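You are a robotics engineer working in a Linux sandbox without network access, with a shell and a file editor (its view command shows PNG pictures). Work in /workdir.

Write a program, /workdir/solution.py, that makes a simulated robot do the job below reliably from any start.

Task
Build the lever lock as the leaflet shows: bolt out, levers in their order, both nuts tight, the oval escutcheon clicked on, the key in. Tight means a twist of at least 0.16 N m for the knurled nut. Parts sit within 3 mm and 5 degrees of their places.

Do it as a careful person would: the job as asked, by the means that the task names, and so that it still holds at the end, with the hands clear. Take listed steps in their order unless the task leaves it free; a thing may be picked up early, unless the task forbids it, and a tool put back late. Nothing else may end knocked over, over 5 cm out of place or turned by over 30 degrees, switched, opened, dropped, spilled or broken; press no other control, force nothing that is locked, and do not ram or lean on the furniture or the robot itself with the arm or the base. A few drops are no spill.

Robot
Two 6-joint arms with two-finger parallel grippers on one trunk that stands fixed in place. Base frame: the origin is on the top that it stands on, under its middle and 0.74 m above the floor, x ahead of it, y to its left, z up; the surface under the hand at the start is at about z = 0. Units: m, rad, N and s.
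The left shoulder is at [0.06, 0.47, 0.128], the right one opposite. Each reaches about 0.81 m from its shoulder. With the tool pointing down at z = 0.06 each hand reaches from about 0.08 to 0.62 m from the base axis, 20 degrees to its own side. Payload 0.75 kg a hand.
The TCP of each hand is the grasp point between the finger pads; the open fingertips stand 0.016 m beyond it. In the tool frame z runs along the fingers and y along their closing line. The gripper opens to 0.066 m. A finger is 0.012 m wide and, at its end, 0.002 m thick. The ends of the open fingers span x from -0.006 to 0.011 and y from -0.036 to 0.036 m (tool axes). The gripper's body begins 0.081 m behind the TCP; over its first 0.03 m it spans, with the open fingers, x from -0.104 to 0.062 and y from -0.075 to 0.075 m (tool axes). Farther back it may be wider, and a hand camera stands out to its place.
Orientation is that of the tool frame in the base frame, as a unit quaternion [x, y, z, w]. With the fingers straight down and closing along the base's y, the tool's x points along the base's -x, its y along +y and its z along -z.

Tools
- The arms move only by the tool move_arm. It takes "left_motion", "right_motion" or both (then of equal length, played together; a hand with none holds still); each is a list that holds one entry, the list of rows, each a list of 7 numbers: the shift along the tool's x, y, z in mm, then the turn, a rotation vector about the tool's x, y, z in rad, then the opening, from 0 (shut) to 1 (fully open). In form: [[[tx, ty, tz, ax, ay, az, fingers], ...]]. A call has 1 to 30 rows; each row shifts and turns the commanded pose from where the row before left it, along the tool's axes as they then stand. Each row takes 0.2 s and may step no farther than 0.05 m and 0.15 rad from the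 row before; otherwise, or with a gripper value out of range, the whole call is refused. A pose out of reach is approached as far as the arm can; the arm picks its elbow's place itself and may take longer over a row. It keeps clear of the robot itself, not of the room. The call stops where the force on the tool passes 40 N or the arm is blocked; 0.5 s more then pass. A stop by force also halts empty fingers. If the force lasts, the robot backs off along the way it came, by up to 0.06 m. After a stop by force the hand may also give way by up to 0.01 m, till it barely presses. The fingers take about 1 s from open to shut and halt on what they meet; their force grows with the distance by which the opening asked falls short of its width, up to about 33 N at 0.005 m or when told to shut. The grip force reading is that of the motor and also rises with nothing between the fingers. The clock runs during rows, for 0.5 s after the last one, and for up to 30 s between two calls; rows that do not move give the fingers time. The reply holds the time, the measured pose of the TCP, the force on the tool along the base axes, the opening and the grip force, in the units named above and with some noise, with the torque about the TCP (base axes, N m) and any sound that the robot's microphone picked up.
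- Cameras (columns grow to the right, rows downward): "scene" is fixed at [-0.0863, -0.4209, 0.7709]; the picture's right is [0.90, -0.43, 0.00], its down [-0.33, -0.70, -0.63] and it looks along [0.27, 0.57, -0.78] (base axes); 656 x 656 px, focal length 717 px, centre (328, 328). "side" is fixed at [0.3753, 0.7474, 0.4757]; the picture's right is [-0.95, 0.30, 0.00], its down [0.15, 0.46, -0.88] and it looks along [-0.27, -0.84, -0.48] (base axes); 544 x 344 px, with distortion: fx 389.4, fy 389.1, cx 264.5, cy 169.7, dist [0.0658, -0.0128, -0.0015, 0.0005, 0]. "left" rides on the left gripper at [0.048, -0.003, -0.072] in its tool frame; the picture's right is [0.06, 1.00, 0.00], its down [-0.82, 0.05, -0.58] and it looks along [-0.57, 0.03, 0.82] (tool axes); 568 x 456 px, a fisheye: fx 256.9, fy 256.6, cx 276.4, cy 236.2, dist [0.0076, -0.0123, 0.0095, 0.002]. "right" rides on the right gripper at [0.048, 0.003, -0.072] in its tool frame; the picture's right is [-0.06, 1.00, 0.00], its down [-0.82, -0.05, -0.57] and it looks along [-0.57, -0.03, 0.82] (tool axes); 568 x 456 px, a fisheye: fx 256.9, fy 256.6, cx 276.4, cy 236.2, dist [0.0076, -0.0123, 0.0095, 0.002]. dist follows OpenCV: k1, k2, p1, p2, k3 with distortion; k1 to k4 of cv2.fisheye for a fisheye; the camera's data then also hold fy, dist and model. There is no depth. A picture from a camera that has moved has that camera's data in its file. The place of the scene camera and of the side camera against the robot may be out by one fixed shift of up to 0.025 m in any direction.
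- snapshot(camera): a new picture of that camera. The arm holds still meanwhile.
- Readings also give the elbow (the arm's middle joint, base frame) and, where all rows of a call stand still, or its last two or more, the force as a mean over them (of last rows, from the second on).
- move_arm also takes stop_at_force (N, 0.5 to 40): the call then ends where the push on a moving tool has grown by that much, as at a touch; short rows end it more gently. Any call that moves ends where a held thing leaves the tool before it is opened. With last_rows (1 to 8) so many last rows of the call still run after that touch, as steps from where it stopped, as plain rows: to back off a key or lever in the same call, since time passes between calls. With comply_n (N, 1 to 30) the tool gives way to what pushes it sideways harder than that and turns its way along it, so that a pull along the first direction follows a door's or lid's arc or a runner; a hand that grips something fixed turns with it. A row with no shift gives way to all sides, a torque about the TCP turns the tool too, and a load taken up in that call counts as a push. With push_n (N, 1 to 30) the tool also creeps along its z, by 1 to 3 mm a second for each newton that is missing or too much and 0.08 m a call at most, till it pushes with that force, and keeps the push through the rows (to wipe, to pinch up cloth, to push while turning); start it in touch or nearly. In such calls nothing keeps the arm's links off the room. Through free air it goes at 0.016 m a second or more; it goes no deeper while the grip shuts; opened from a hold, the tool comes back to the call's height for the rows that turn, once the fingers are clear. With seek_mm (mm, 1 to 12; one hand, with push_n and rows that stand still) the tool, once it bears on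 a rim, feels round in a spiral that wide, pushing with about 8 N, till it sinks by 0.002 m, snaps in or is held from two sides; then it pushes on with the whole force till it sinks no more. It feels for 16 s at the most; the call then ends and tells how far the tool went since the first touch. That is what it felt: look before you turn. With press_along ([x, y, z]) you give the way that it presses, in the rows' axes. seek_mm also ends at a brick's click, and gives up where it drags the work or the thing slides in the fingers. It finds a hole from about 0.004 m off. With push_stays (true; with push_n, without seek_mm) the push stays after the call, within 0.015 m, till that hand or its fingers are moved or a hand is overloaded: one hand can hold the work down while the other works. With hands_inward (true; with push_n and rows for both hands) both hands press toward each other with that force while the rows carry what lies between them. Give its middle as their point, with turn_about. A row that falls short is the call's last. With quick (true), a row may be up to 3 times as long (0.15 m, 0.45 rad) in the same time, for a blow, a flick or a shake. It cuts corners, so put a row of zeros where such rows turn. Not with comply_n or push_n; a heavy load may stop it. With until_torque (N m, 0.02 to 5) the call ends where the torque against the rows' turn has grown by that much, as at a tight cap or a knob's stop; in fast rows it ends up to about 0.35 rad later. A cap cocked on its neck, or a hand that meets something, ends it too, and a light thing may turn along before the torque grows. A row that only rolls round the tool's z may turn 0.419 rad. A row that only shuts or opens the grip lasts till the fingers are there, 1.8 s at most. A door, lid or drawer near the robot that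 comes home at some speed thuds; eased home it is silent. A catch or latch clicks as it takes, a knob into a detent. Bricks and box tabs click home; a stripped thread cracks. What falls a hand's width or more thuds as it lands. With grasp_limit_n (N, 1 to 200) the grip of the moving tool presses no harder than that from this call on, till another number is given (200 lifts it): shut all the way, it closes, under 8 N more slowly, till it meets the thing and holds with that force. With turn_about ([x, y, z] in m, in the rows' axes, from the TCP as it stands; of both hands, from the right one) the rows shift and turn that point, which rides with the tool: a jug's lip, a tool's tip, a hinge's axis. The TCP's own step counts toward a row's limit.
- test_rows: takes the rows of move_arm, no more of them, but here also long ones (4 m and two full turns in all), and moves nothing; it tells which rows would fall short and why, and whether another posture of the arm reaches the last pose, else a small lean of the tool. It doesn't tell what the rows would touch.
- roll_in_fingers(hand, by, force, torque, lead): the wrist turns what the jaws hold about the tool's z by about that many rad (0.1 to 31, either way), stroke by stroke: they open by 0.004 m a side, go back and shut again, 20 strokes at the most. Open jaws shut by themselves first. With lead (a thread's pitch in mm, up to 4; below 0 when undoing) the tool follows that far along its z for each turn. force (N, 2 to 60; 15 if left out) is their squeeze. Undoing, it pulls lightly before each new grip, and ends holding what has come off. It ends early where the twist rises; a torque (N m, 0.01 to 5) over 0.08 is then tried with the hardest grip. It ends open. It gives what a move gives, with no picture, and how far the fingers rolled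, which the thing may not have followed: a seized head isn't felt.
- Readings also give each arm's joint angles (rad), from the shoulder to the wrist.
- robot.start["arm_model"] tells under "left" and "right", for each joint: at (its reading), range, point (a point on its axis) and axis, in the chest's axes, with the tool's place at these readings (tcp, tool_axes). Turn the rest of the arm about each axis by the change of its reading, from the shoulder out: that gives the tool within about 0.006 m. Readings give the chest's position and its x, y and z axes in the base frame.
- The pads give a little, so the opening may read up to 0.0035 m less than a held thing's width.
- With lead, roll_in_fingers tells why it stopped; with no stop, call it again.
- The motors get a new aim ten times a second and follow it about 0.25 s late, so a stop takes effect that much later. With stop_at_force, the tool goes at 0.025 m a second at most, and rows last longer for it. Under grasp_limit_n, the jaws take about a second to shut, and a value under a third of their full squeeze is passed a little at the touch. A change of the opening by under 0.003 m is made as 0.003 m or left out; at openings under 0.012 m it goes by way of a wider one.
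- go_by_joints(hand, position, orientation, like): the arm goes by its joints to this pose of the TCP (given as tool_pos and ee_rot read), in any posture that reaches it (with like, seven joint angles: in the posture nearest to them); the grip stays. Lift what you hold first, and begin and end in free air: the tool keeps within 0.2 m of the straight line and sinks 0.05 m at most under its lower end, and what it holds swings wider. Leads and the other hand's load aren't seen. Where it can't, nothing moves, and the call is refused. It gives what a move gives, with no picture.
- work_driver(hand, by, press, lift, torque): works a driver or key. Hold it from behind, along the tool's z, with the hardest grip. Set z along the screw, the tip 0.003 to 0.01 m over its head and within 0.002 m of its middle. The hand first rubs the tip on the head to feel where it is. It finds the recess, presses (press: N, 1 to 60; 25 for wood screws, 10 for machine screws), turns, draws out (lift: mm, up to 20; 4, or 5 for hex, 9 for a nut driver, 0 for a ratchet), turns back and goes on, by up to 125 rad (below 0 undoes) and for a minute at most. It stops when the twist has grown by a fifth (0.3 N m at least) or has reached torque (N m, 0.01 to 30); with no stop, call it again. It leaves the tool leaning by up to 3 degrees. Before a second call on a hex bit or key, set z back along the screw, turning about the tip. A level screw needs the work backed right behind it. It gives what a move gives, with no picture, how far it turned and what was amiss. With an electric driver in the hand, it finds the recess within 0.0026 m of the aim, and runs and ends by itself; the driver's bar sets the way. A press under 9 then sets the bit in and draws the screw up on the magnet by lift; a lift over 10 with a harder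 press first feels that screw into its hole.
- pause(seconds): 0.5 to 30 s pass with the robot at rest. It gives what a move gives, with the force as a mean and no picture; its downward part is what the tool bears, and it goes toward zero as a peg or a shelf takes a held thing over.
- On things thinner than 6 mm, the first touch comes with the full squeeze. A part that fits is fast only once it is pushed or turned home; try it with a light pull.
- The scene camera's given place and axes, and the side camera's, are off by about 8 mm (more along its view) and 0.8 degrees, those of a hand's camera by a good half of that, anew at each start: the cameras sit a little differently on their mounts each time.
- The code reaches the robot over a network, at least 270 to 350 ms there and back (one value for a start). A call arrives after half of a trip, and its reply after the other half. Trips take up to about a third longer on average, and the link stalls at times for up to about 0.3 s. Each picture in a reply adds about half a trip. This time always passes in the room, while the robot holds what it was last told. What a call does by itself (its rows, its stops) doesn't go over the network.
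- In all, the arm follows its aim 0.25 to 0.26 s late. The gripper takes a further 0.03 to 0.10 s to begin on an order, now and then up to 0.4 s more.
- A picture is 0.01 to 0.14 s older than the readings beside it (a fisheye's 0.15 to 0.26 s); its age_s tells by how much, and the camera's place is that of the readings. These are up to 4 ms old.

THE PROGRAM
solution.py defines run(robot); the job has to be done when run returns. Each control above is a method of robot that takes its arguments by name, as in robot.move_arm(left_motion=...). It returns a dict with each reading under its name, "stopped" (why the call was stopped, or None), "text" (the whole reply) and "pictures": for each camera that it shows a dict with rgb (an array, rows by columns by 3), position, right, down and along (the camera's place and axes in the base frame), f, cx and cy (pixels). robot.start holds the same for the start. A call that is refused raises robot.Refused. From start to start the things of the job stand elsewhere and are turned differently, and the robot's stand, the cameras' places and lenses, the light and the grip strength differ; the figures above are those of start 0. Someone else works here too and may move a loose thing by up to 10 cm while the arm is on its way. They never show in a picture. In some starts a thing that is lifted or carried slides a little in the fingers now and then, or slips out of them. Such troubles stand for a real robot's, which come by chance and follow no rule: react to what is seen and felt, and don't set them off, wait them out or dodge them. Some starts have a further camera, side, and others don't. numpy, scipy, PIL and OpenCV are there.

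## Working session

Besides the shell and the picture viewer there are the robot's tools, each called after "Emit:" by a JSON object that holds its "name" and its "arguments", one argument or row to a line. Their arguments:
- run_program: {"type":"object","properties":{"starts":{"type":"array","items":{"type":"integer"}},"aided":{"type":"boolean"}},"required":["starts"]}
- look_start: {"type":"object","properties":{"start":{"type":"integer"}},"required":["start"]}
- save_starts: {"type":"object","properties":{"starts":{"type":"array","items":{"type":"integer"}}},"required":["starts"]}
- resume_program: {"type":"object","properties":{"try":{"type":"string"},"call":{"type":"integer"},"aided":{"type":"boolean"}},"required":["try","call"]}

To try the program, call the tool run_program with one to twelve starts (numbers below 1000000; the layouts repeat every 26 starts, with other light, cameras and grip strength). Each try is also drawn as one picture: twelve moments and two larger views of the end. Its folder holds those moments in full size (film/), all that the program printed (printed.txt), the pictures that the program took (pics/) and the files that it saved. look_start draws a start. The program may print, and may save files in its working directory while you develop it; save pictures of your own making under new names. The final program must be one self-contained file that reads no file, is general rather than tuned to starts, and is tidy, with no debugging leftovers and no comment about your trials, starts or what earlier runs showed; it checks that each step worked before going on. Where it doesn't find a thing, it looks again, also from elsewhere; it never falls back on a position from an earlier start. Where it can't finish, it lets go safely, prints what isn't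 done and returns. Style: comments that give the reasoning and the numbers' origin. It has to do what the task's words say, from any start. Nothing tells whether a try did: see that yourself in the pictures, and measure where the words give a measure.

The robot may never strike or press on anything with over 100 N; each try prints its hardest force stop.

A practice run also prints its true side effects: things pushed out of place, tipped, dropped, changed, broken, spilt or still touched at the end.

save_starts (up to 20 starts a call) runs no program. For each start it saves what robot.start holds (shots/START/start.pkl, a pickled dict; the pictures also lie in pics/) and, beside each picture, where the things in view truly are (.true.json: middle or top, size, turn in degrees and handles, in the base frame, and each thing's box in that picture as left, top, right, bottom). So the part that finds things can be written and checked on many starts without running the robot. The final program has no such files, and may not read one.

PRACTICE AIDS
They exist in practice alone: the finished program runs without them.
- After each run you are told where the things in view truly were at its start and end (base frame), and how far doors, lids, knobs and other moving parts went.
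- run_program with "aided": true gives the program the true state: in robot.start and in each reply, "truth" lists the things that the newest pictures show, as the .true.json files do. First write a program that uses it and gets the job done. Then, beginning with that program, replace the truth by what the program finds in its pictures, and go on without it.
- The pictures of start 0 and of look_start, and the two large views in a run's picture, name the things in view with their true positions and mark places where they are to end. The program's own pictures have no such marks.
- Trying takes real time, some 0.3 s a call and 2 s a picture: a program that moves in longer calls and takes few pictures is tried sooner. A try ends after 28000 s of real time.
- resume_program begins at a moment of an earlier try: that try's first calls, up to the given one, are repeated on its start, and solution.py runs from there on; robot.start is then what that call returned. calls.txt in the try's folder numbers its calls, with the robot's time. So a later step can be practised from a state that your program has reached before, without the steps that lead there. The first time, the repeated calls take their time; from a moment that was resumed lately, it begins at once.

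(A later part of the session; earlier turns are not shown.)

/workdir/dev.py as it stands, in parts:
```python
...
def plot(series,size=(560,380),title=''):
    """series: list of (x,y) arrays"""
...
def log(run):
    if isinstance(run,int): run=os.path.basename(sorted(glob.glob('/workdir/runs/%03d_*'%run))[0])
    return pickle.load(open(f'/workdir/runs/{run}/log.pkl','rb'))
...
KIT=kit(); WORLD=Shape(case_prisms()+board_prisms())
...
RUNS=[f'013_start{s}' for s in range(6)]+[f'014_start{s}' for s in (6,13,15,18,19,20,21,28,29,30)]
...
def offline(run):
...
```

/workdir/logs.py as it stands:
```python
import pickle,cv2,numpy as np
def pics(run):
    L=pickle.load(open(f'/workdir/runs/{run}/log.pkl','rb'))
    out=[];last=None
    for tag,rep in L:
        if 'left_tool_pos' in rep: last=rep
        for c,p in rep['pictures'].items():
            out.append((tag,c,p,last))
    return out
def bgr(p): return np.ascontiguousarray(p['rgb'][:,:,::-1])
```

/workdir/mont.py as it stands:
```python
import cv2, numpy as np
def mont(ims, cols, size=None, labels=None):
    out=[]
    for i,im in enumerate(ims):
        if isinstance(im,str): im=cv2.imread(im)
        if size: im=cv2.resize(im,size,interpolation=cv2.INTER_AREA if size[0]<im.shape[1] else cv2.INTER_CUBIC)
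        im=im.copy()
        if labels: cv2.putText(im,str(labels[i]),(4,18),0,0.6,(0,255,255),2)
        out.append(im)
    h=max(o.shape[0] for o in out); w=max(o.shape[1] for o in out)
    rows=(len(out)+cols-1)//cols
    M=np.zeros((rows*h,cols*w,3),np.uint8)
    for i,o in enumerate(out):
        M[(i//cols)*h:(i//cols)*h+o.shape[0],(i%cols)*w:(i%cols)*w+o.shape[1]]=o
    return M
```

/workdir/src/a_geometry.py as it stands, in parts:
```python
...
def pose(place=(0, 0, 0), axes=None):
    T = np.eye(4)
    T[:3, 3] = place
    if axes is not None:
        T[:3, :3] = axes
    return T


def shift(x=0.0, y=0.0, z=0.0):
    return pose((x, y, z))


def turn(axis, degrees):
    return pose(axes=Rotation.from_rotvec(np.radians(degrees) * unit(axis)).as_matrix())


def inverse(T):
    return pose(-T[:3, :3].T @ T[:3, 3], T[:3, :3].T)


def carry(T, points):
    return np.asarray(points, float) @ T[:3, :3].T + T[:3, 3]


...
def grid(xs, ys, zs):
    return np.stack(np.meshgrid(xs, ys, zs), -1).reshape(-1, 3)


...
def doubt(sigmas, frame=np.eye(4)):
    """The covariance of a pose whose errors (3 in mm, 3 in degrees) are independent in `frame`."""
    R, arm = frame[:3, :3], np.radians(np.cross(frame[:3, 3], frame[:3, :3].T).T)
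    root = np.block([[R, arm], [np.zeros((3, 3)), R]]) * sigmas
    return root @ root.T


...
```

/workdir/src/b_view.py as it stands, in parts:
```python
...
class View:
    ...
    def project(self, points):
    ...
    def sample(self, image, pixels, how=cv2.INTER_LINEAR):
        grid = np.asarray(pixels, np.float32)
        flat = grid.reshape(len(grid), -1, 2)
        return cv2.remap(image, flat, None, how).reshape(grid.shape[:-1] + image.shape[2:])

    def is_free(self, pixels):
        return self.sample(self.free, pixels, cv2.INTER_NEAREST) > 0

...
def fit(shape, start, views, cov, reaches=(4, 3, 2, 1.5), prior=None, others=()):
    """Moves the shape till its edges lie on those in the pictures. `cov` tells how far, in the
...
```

View /workdir/v/a.png

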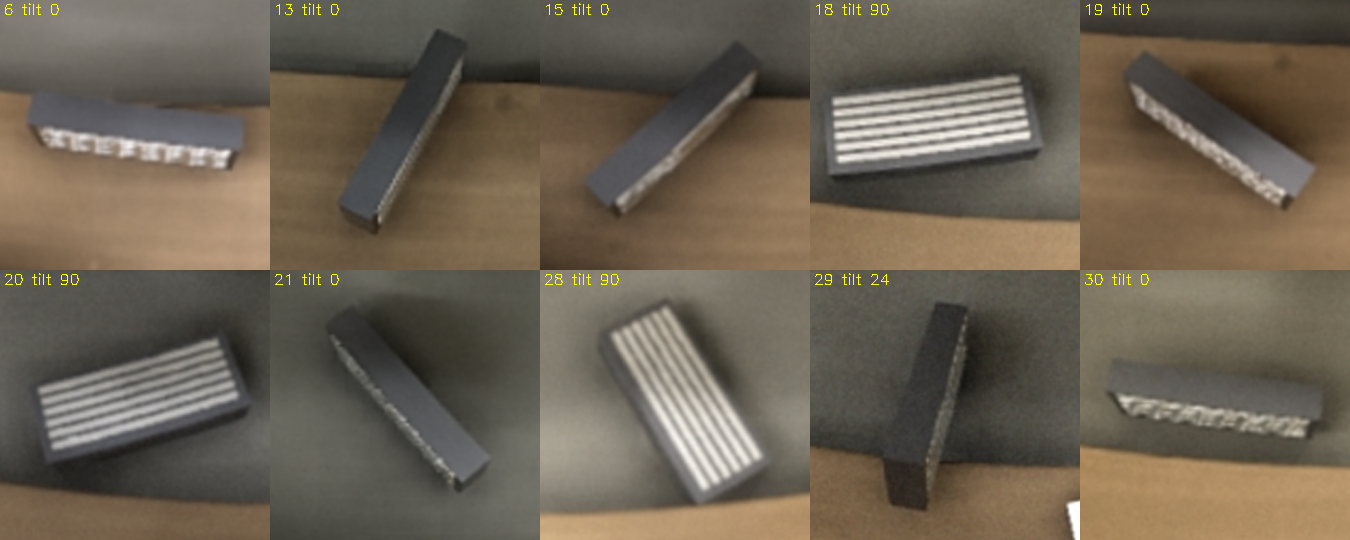

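```bash
cd /workdir && cat > t3.py <<'E'
from dev import *
ims=[]; p=KIT[0]
for r in [r for r in RUNS if int(r[9:]) in (1,2,5,18,20,28)]:
    sc,V,T=offline(r); P=pickle.load(open(f'v/found_{r}.pkl','rb'))[0]
    if P[2,0]<0: P=P@turn(Z,180)
    flip=shift(z=19)@turn(X,180); m=carry(P,p.shape.middle); ser=[]; txt=''
    S=sorted([v for e,v in V if v.is_free(v.project(m+grid([-22,22],[-22,22],[0]))).all()],key=lambda v:np.linalg.norm(v.eye-m))[:3]
    for v in S:
        cov=doubt((2,2,1,2,2,3),pose(p.shape.middle,P[:3,:3].T))
        fs=[max((fit(p.shape,H@shift(z=d),[v],cov,(3,2,1.5),prior=H) for d in (-2,-1,0,1,2)),key=lambda f:f.support) for H in (P,P@flip)]
        txt+=f' d{np.linalg.norm(v.eye-m):.0f} {fs[0].support:.2f}/{fs[1].support:.2f}'
    v=S[0]; f=max((fit(p.shape,P@shift(z=d),[v],cov,(3,2,1.5),prior=P) for d in (-2,-1,0,1,2)),key=lambda f:f.support)
    zs=np.arange(-8,27,0.25); pts=grid([3.5],np.arange(-16,17,1.),zs).reshape(33,len(zs),3)
    prof=v.sample(v.rgb,v.project(carry(f.pose,pts))).mean(0); l=np.log(prof+8)
    ims.append(plot([(zs,l.mean(1)),(zs,4.5+5*(l[:,2]-l[:,1]))],(450,300),r[4:]+' eye z %.0f'%carry(inverse(P),v.eye)[2]))
    print(r,txt)
cv2.imwrite('v/a.png',mont(ims,3))
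E
python3 t3.py
```

```text
013_start1  d261 0.75/0.68 d278 0.75/0.71 d294 0.75/0.72
013_start2  d272 0.74/0.70 d295 0.82/0.76 d309 0.79/0.68
013_start5  d261 0.71/0.64 d298 0.69/0.68 d323 0.80/0.79
014_start18  d137 0.67/0.62 d272 0.70/0.69 d296 0.70/0.62
014_start20  d133 0.65/0.59 d269 0.71/0.67 d300 0.72/0.72
014_start28  d137 0.50/0.56 d271 0.64/0.61 d297 0.67/0.79
```

View /workdir/v/a.png

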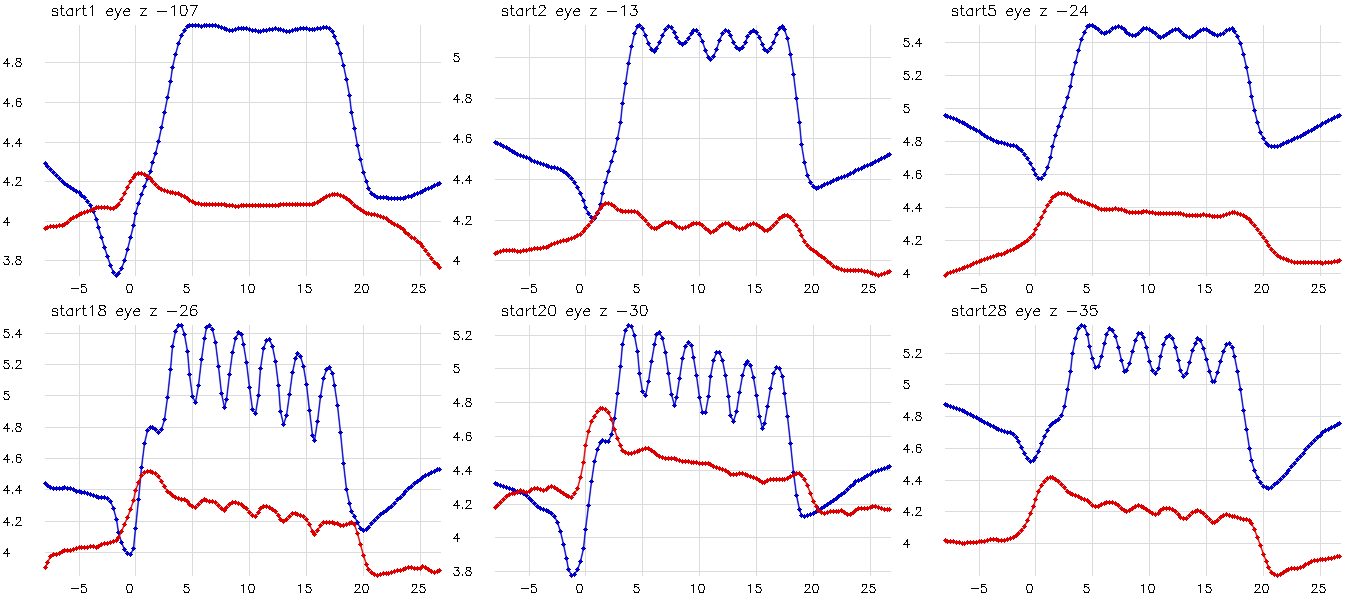

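```bash
cd /workdir && ls && wc -l src/* ex/* dev.py t.py && cat src/a_geometry.py src/b_view.py
```

```text
__pycache__
anch5.py
cams5.pkl
cams5b.pkl
case_fit.pkl
case_fit2.pkl
case_fit3.pkl
dev.py
ex
fg.py
finger.pkl
logs.py
m_case.py
m_case2.py
m_case3.py
m_finger.py
m_parts.py
mk.sh
mont.py
old
pics
runs
shots
solution.py
src
start0
t.py
t2.py
t3.py
t8.pkl
truth.py
v
  215 src/a_geometry.py
  203 src/b_view.py
   57 src/c_chain.py
   75 src/d_fingers.py
  172 src/e_parts.py
  169 src/f_arm.py
   78 src/g_relief.py
  182 src/h_search.py
  129 src/j_scene.py
  143 src/k_planning.py
  127 src/l_handling.py
   78 src/z_log.py
    9 ex/e1.py
   25 ex/e2.py
   39 ex/e3.py
  170 dev.py
   31 t.py
 1902 total
import cv2
import numpy as np
from scipy.spatial.transform import Rotation

# --------------------------------------------------------------------------------------
# Poses: 4 x 4 matrices in millimetres; angles are given in degrees.
# --------------------------------------------------------------------------------------

X, Y, Z = np.eye(3)


def pose(place=(0, 0, 0), axes=None):
    T = np.eye(4)
    T[:3, 3] = place
    if axes is not None:
        T[:3, :3] = axes
    return T


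def shift(x=0.0, y=0.0, z=0.0):
    return pose((x, y, z))


def turn(axis, degrees):
    return pose(axes=Rotation.from_rotvec(np.radians(degrees) * unit(axis)).as_matrix())


def inverse(T):
    return pose(-T[:3, :3].T @ T[:3, 3], T[:3, :3].T)


def carry(T, points):
    return np.asarray(points, float) @ T[:3, :3].T + T[:3, 3]


def unit(v):
    v = np.asarray(v, float)
    return v / np.maximum(np.linalg.norm(v, axis=-1, keepdims=True), 1e-12)


def as_pose(step):
    """The pose for six numbers: a shift in mm and a rotation vector in degrees."""
    return pose(step[:3], Rotation.from_rotvec(np.radians(step[3:])).as_matrix())


def as_step(T):
    return np.r_[T[:3, 3], np.degrees(Rotation.from_matrix(T[:3, :3]).as_rotvec())]


def gap(A, B):
    """How far two poses are apart: (mm, degrees)."""
    step = as_step(inverse(A) @ B)
    return np.linalg.norm(step[:3]), np.linalg.norm(step[3:])


def yaw_of(T):
    return np.degrees(np.arctan2(T[1, 0] - T[0, 1], T[0, 0] + T[1, 1]))


def tilt_of(T):
    return np.degrees(np.arccos(np.clip(T[2, 2], -1, 1)))


def wrap(degrees):
    return (degrees + 180) % 360 - 180


def grid(xs, ys, zs):
    return np.stack(np.meshgrid(xs, ys, zs), -1).reshape(-1, 3)


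def widen(mask, pixels):
    return cv2.dilate(mask, cv2.getStructuringElement(cv2.MORPH_ELLIPSE, (2 * pixels + 1,) * 2))


def doubt(sigmas, frame=np.eye(4)):
    """The covariance of a pose whose errors (3 in mm, 3 in degrees) are independent in `frame`."""
    R, arm = frame[:3, :3], np.radians(np.cross(frame[:3, 3], frame[:3, :3].T).T)
    root = np.block([[R, arm], [np.zeros((3, 3)), R]]) * sigmas
    return root @ root.T


# --------------------------------------------------------------------------------------
# Shapes: every thing is a few prisms, seen by the cameras as sample points on their edges.
# --------------------------------------------------------------------------------------

def box(x0, x1, y0, y1):
    return np.array([(x0, y0), (x1, y0), (x1, y1), (x0, y1)], float)


def oval(x, y, rx, ry=None, corners=24):
    a = np.arange(corners) * 2 * np.pi / corners
    return np.c_[x + rx * np.cos(a), y + (ry or rx) * np.sin(a)]


def rounded_box(x0, x1, y0, y1, radius):
    centres = [(x1 - radius, y1 - radius), (x0 + radius, y1 - radius),
               (x0 + radius, y0 + radius), (x1 - radius, y0 + radius)]
    return np.vstack([oval(x, y, radius, corners=16)[np.arange(4 * i, 4 * i + 5) % 16]
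                      for i, (x, y) in enumerate(centres)])


def cross2(a, b):
    return a[..., 0] * b[..., 1] - a[..., 1] * b[..., 0]


class Prism:
    """An outline with holes, raised from z0 to z1 in `frame`. `rims` names the ends whose
    edges show ("t" top, "b" bottom, "s" the sides); they are sampled `sparse` times more thinly."""

    def __init__(self, outline, z0, z1, holes=(), frame=None, rims="tbs", sparse=1):
        self.rings = []
        for i, ring in enumerate([outline, *holes]):
            ring = np.asarray(ring, float)
            anticlockwise = cross2(ring, np.roll(ring, -1, 0)).sum() > 0
            self.rings.append(ring if anticlockwise == (i == 0) else ring[::-1])
        self.z0, self.z1, self.rims, self.sparse = z0, z1, rims, sparse
        self.frame = np.eye(4) if frame is None else frame
        self.starts = np.vstack(self.rings)
        self.sides = np.vstack([np.roll(ring, -1, 0) - ring for ring in self.rings])
        self.low, self.high = self.starts.min(0), self.starts.max(0)
        self.corners = carry(self.frame, [(*corner, z) for z in (z0, z1) for corner in self.rings[0]])

    def moved(self, T):
        return Prism(self.rings[0], self.z0, self.z1, self.rings[1:], T @ self.frame, self.rims, self.sparse)

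    def skin(self):
        """Points at most 4 mm apart round both of its ends."""
        round_ = np.vstack([a + side * np.linspace(0, 1, int(np.linalg.norm(side) / 4) + 1, False)[:, None]
                            for a, side in zip(self.starts, self.sides)])
        return carry(self.frame, np.vstack([np.c_[round_, np.full(len(round_), z)] for z in (self.z0, self.z1)]))

    def contains(self, points):
        """Even-odd test of plane points against the outline and its holes."""
        rel = points[:, None] - self.starts
        rise = self.sides[:, 1]
        spans = (rel[..., 1] >= 0) != (rel[..., 1] >= rise)
        return (spans & ((cross2(self.sides, rel) > 0) == (rise > 0))).sum(1) % 2 == 1

    def hides(self, points, eye):
        """Which lines of sight from `points` to `eye` run through this prism."""
        back = inverse(self.frame)
        points, eye = carry(back, points), carry(back, eye)
        way = eye - points
        way[np.abs(way) < 1e-9] = 1e-9
        t0 = (np.r_[self.low, self.z0] - points) / way
        t1 = (np.r_[self.high, self.z1] - points) / way
        enter = np.maximum(np.minimum(t0, t1).max(1), 0)
        leave = np.minimum(np.maximum(t0, t1).min(1), 1)
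        hidden = enter < leave
        near = np.flatnonzero(hidden)
        if len(near):
            a = (points[near] + way[near] * enter[near, None])[:, :2]
            d = (way[near] * (leave - enter)[near, None])[:, :2]
            rel = self.starts - a[:, None]
            det = cross2(d[:, None], self.sides)
            det[np.abs(det) < 1e-12] = 1e-12
            s, t = cross2(rel, self.sides) / det, cross2(rel, d[:, None]) / det
            crossed = ((s > 0) & (s < 1) & (t >= 0) & (t <= 1)).any(1)
            hidden[near] = crossed | self.contains(a + d / 2)
        return hidden

    def edges(self):
        """Its edges as (start, end, normal of one face, normal of the other, smooth)."""
        for ring in self.rings:
            way = unit(np.roll(ring, -1, 0) - ring)
            normals = np.c_[way[:, 1], -way[:, 0], np.zeros(len(ring))]
            for i, a in enumerate(ring):
                b = ring[(i + 1) % len(ring)]
                if "t" in self.rims:
                    yield np.r_[a, self.z1], np.r_[b, self.z1], Z, normals[i], False
                if "b" in self.rims:
                    yield np.r_[a, self.z0], np.r_[b, self.z0], -Z, normals[i], False
                if "s" in self.rims and self.z1 - self.z0 > 3.5:
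                    smooth = normals[i] @ normals[i - 1] > 0.85
                    yield np.r_[a, self.z0], np.r_[a, self.z1], normals[i - 1], normals[i], smooth


class Shape:
    """Prisms and painted lines (start, end, normal of their face), sampled `spacing` mm apart."""

    def __init__(self, prisms, lines=(), spacing=2.0, counts=None):
        self.prisms = prisms
        edges = [(carry(p.frame, a), carry(p.frame, b), p.frame[:3, :3] @ n, p.frame[:3, :3] @ m, smooth, p.sparse)
                 for p in prisms for a, b, n, m, smooth in p.edges()]
        edges += [(np.array(a, float), np.array(b, float), n, n, False, 1) for a, b, n in lines]
        a, b, n, m, smooth, sparse = (np.array(column) for column in zip(*edges))
        length = np.linalg.norm(b - a, axis=1) / sparse
        self.counts = np.maximum(np.round(length / spacing), 1).astype(int) if counts is None else counts
        self.edge = np.repeat(np.arange(len(a)), self.counts)
        part = np.concatenate([(np.arange(k) + 0.5) / k for k in self.counts])
        self.points = a[self.edge] + (b - a)[self.edge] * part[:, None]
        self.tangents = unit(b - a)[self.edge]
        self.normals = n[self.edge], m[self.edge]
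        self.smooth = smooth[self.edge]
        self.weights = np.minimum(length / self.counts / spacing, 1)[self.edge]
        self.corners = np.vstack([prism.corners for prism in prisms] or [self.points])
        self.skin = np.vstack([self.points] + [prism.skin() for prism in prisms])
        self.middle = (self.corners.min(0) + self.corners.max(0)) / 2

    def hides(self, points, eye):
        hidden = np.zeros(len(points), bool)
        for prism in self.prisms:
            hidden |= prism.hides(points, eye)
        return hidden

    def seen_from(self, eye):
        """Which samples show from `eye`; a round side shows only where it is the outline."""
        sight = unit(eye - self.points)
        one, other = ((sight * n).sum(1) > 0 for n in self.normals)
        seen = np.where(self.smooth, one != other, one | other)
        lifted = self.points + 0.3 * sight + 0.1 * unit(self.normals[0] + self.normals[1])
        seen[seen] = ~self.hides(lifted[seen], eye)
        return seen


# --------------------------------------------------------------------------------------
# Pictures, and fitting a shape's edges to them
# --------------------------------------------------------------------------------------

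class View:
    """One picture with its lens and the camera's pose (right, down, along)."""

    def __init__(self, picture):
        self.rgb = picture["rgb"].astype(np.float32)
        axes = np.column_stack([picture["right"], picture["down"], picture["along"]])
        self.pose = pose(1000 * np.asarray(picture["position"]), Rotation.from_matrix(axes).as_matrix())
        self.focal = np.array([picture["f"], picture.get("fy", picture["f"])])
        self.centre = np.array([picture["cx"], picture["cy"]])
        self.fisheye = picture.get("model") == "fisheye"
        self.dist = np.asarray(picture.get("dist", np.zeros(5)), float)
        self.smoothed = cv2.GaussianBlur(self.rgb, (0, 0), 0.6)
        self.maps = {}
        self.free = np.ones(self.rgb.shape[:2], np.uint8)      # 0 where nothing can be seen
        if self.fisheye:
            self.free[:] = 0                                    # the lens fills a circle only
            cv2.circle(self.free, tuple(int(c) for c in self.centre), 272, 1, -1)
        self.free[:3] = self.free[-3:] = self.free[:, :3] = self.free[:, -3:] = 0

    @property
    def eye(self):
        return self.pose[:3, 3]

    def bend(self, angle):
        return angle * np.polyval(np.r_[self.dist[3::-1], 1], angle ** 2)

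    def project(self, points):
        P = (np.asarray(points, float) - self.eye) @ self.pose[:3, :3]
        if self.fisheye:
            r = np.maximum(np.hypot(P[..., 0], P[..., 1]), 1e-9)
            flat = P[..., :2] * (self.bend(np.minimum(np.arctan2(r, P[..., 2]), 1.6)) / r)[..., None]
        else:
            flat = P[..., :2] / np.maximum(P[..., 2:], 1e-3)
            r2 = np.minimum((flat ** 2).sum(-1, keepdims=True), 2)
            flat = flat * (1 + self.dist[0] * r2 + self.dist[1] * r2 ** 2)
        return flat * self.focal + self.centre

    def rays(self, pixels):
        flat = (np.asarray(pixels, float) - self.centre) / self.focal
        r = np.maximum(np.linalg.norm(flat, axis=-1, keepdims=True), 1e-9)
        if self.fisheye:
            table = np.linspace(0, 1.6, 400)
            angle = np.interp(r, self.bend(table), table)
        else:
            table = np.linspace(0, 1.4, 400)
            angle = np.arctan(np.interp(r, table * (1 + self.dist[0] * table ** 2 + self.dist[1] * table ** 4), table))
        return np.concatenate([flat / r * np.sin(angle), np.cos(angle)], -1) @ self.pose[:3, :3].T

    def on_level(self, pixels, z):
        rays = self.rays(pixels)
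        return self.eye + rays * (z - self.eye[2]) / np.minimum(rays[..., 2:], -1e-3)

    def sample(self, image, pixels, how=cv2.INTER_LINEAR):
        grid = np.asarray(pixels, np.float32)
        flat = grid.reshape(len(grid), -1, 2)
        return cv2.remap(image, flat, None, how).reshape(grid.shape[:-1] + image.shape[2:])

    def is_free(self, pixels):
        return self.sample(self.free, pixels, cv2.INTER_NEAREST) > 0

    def edge_maps(self, spread):
        """Edge strength (0 to 1) in eight directions, each widened by `spread` pixels."""
        if spread not in self.maps:
            level = self.smoothed.mean(2) + 40
            gx, gy = (cv2.Sobel(self.smoothed, cv2.CV_32F, i, 1 - i, scale=1 / 8) / level[..., None]
                      for i in (1, 0))
            xx, xy, yy = (gx * gx).mean(2), (gx * gy).mean(2), (gy * gy).mean(2)
            strength = np.sqrt(np.hypot(xx - yy, 2 * xy))
            strength = strength ** 2 / (strength ** 2 + 0.035 ** 2) * self.free
            angle = np.arctan2(2 * xy, xx - yy)
            disc = cv2.getStructuringElement(cv2.MORPH_ELLIPSE, (2 * spread + 1,) * 2)
            maps = []
            for k in range(8):
                along = strength * np.maximum(np.cos(angle - k * np.pi / 4), 0) ** 2
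                maps.append(cv2.GaussianBlur(cv2.dilate(along.astype(np.float32), disc), (0, 0), 0.4 + spread / 2))
            self.maps[spread] = np.array(maps)
        return self.maps[spread]

    def outline(self, shape, T, others=()):
        """The shape's visible samples: their indices, pixels, normals in the picture and weights."""
        index = np.flatnonzero(shape.seen_from(carry(inverse(T), self.eye)))
        points = carry(T, shape.points[index])
        pixels = self.project(points)
        keep = self.is_free(pixels) if len(index) else np.zeros(0, bool)
        lifted = points + 0.5 * unit(self.eye - points)
        for other, place in others:
            back = inverse(place)
            keep[keep] = ~other.hides(carry(back, lifted[keep]), carry(back, self.eye))
        index, points, pixels = index[keep], points[keep], pixels[keep]
        tangents = shape.tangents[index] @ T[:3, :3].T
        along = unit(self.project(points + 0.2 * tangents) - pixels)
        broadside = np.linalg.norm(np.cross(tangents, unit(self.eye - points)), axis=1)
        return index, pixels, along[:, ::-1] * (1, -1), shape.weights[index] * broadside

    def matches(self, outline, slides, spread):
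        """For each slide of an outline over the picture, the weight of its samples that lie on edges."""
        _, pixels, normals, weights = outline
        maps, stride = self.edge_maps(spread), len(pixels) // 200 + 1
        way = np.round(np.arctan2(normals[::stride, 1], normals[::stride, 0]) * 8 / np.pi).astype(int) % 8
        at = np.round(pixels[::stride] + slides[:, None]).astype(int)
        at = np.clip(at, 0, (maps.shape[2] - 1, maps.shape[1] - 1))
        return maps[way, at[..., 1], at[..., 0]] @ weights[::stride] * stride

    def trace(self, pixels, normals, reach):
        """Looks `reach` pixels to both sides of each pixel for the likeliest edge. Gives its
        offset, its strength (0 to 1) and which way it turns brighter."""
        steps = np.arange(-reach - 1.5, reach + 1.6, 0.5)
        along = normals[:, ::-1] * (1, -1)
        line = pixels[:, None] + normals[:, None] * steps[:, None]
        profile = sum(self.sample(self.smoothed, line + k * along[:, None]) for k in (-1, 0, 1)) / 3
        slope = profile[:, 2:] - profile[:, :-2]
        steep = np.sqrt((slope ** 2).mean(2))
        strength = steep / (profile[:, 1:-1].mean(2) + 40)
        strength = strength ** 2 / (strength ** 2 + 0.03 ** 2) * self.is_free(line[:, 1:-1])
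        peak = (steep[:, 1:-1] >= steep[:, :-2]) & (steep[:, 1:-1] > steep[:, 2:])
        merit = peak * strength[:, 1:-1] * steep[:, 1:-1] ** 0.3 * np.exp(-(steps[2:-2] / (reach + 0.5)) ** 2)
        rows, best = np.arange(len(pixels)), merit.argmax(1) + 1
        left, mid, right = (steep[rows, best + k] for k in (-1, 0, 1))
        offset = steps[best + 1] + 0.25 * np.clip((right - left) / np.maximum(2 * mid - left - right, 1e-6), -1, 1)
        found = strength[rows, best] * (merit.max(1) > 0)
        return offset, found, slope[rows, best].mean(1) / np.maximum(mid, 1e-6)


class Fit:
    """A fitted pose, its covariance, how much of the shape's visible edges was found there
    (0 to 1), and how many samples that rests on."""

    def __init__(self, T, cov, support=0.0, count=0.0):
        self.pose, self.cov, self.support, self.count = T, cov, support, count


def fit(shape, start, views, cov, reaches=(4, 3, 2, 1.5), prior=None, others=()):
    """Moves the shape till its edges lie on those in the pictures. `cov` tells how far, in the
    shape's own axes, the pose is expected to differ from `prior`. A seventh unknown takes up
    glare, which makes bright faces look a fraction of a pixel wider all round."""
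    T, glare = start, 0.0
    prior = start if prior is None else prior
    pull = np.eye(7) / 0.4 ** 2
    pull[:6, :6] = np.linalg.inv(cov)
    for reach in reaches:
        traces = []
        for view in views:
            index, pixels, normals, weights = view.outline(shape, T, others)
            if len(index):
                offset, found, sign = view.trace(pixels, normals, reach)
                aims = (pixels * normals).sum(1) + offset
                traces.append((view, shape.points[index], normals, aims, weights, found, sign))
        if not traces:
            return Fit(prior, cov)
        for _ in range(3):
            H, g = pull.copy(), -pull @ np.r_[as_step(inverse(prior) @ T), glare]
            support = count = 0.0
            for view, points, normals, aims, weights, found, sign in traces:
                at = (view.project(carry(T, points + 0.05 * np.eye(4, 3)[:, None])) * normals).sum(2)
                across = (at[:3] - at[3]).T / 0.05
                J = np.c_[across, np.radians(np.cross(points, across)), -sign]
                miss = aims - at[3] + glare * sign
                # Neighbouring samples err together, so each counts as if it were off by a pixel.
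                w = weights * found / (1 + (miss / (0.3 * reach + 0.1)) ** 2) ** 2
                H += J.T @ (J * w[:, None])
                g += J.T @ (w * miss)
                support += (weights * found * np.exp(-(miss / 1.2) ** 2)).sum()
                count += weights.sum()
            step = np.linalg.solve(H, g)
            T, glare = T @ as_pose(step[:6]), glare + step[6]
    return Fit(T, np.linalg.inv(H)[:6, :6], support / max(count, 1e-6), count)


def sweep(view, shape, poses, radius, spread=2, others=(), keep=4):
    """Slides the shape, at each of the poses, up to `radius` pixels over the picture. Gives the
    best (score, pose); a slide is taken as a swing of the pose about the camera."""
    steps = np.arange(-(radius // spread) * spread, radius + 1, spread)
    slides = grid(steps, steps, [0])[:, :2]
    results = []
    for T in poses:
        outline = _, pixels, _, weights = view.outline(shape, T, others)
        if len(pixels) < 8:
            continue
        scores = view.matches(outline, slides, spread) / weights.sum()
        middle = pixels.mean(0)
        a, b = view.rays(np.array([middle, middle + slides[scores.argmax()]]))
        swing = pose(axes=Rotation.from_rotvec(np.cross(a, b)).as_matrix())
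        results.append((scores.max(), pose(view.eye) @ swing @ pose(-view.eye) @ T))
    return sorted(results, key=lambda result: -result[0])[:keep]


def slide(views, shape, T, radius):
    """Slides the shape level by up to `radius` mm, in all views at once; gives the best (score, pose)."""
    steps = np.linspace(-radius, radius, 13)
    shifts, middle = grid(steps, steps, [0]), carry(T, shape.middle)
    scores, count = 0, 10
    for view in views:
        outline = view.outline(shape, T)
        if len(outline[0]):
            spread = int(np.clip(round(0.8 * radius / 6 * view.focal[0] / np.linalg.norm(view.eye - middle)), 1, 4))
            scores = scores + view.matches(outline, view.project(middle + shifts) - view.project(middle), spread)
            count += outline[3].sum()
    return np.max(scores) / count, pose(shifts[np.argmax(scores)]) @ T
```

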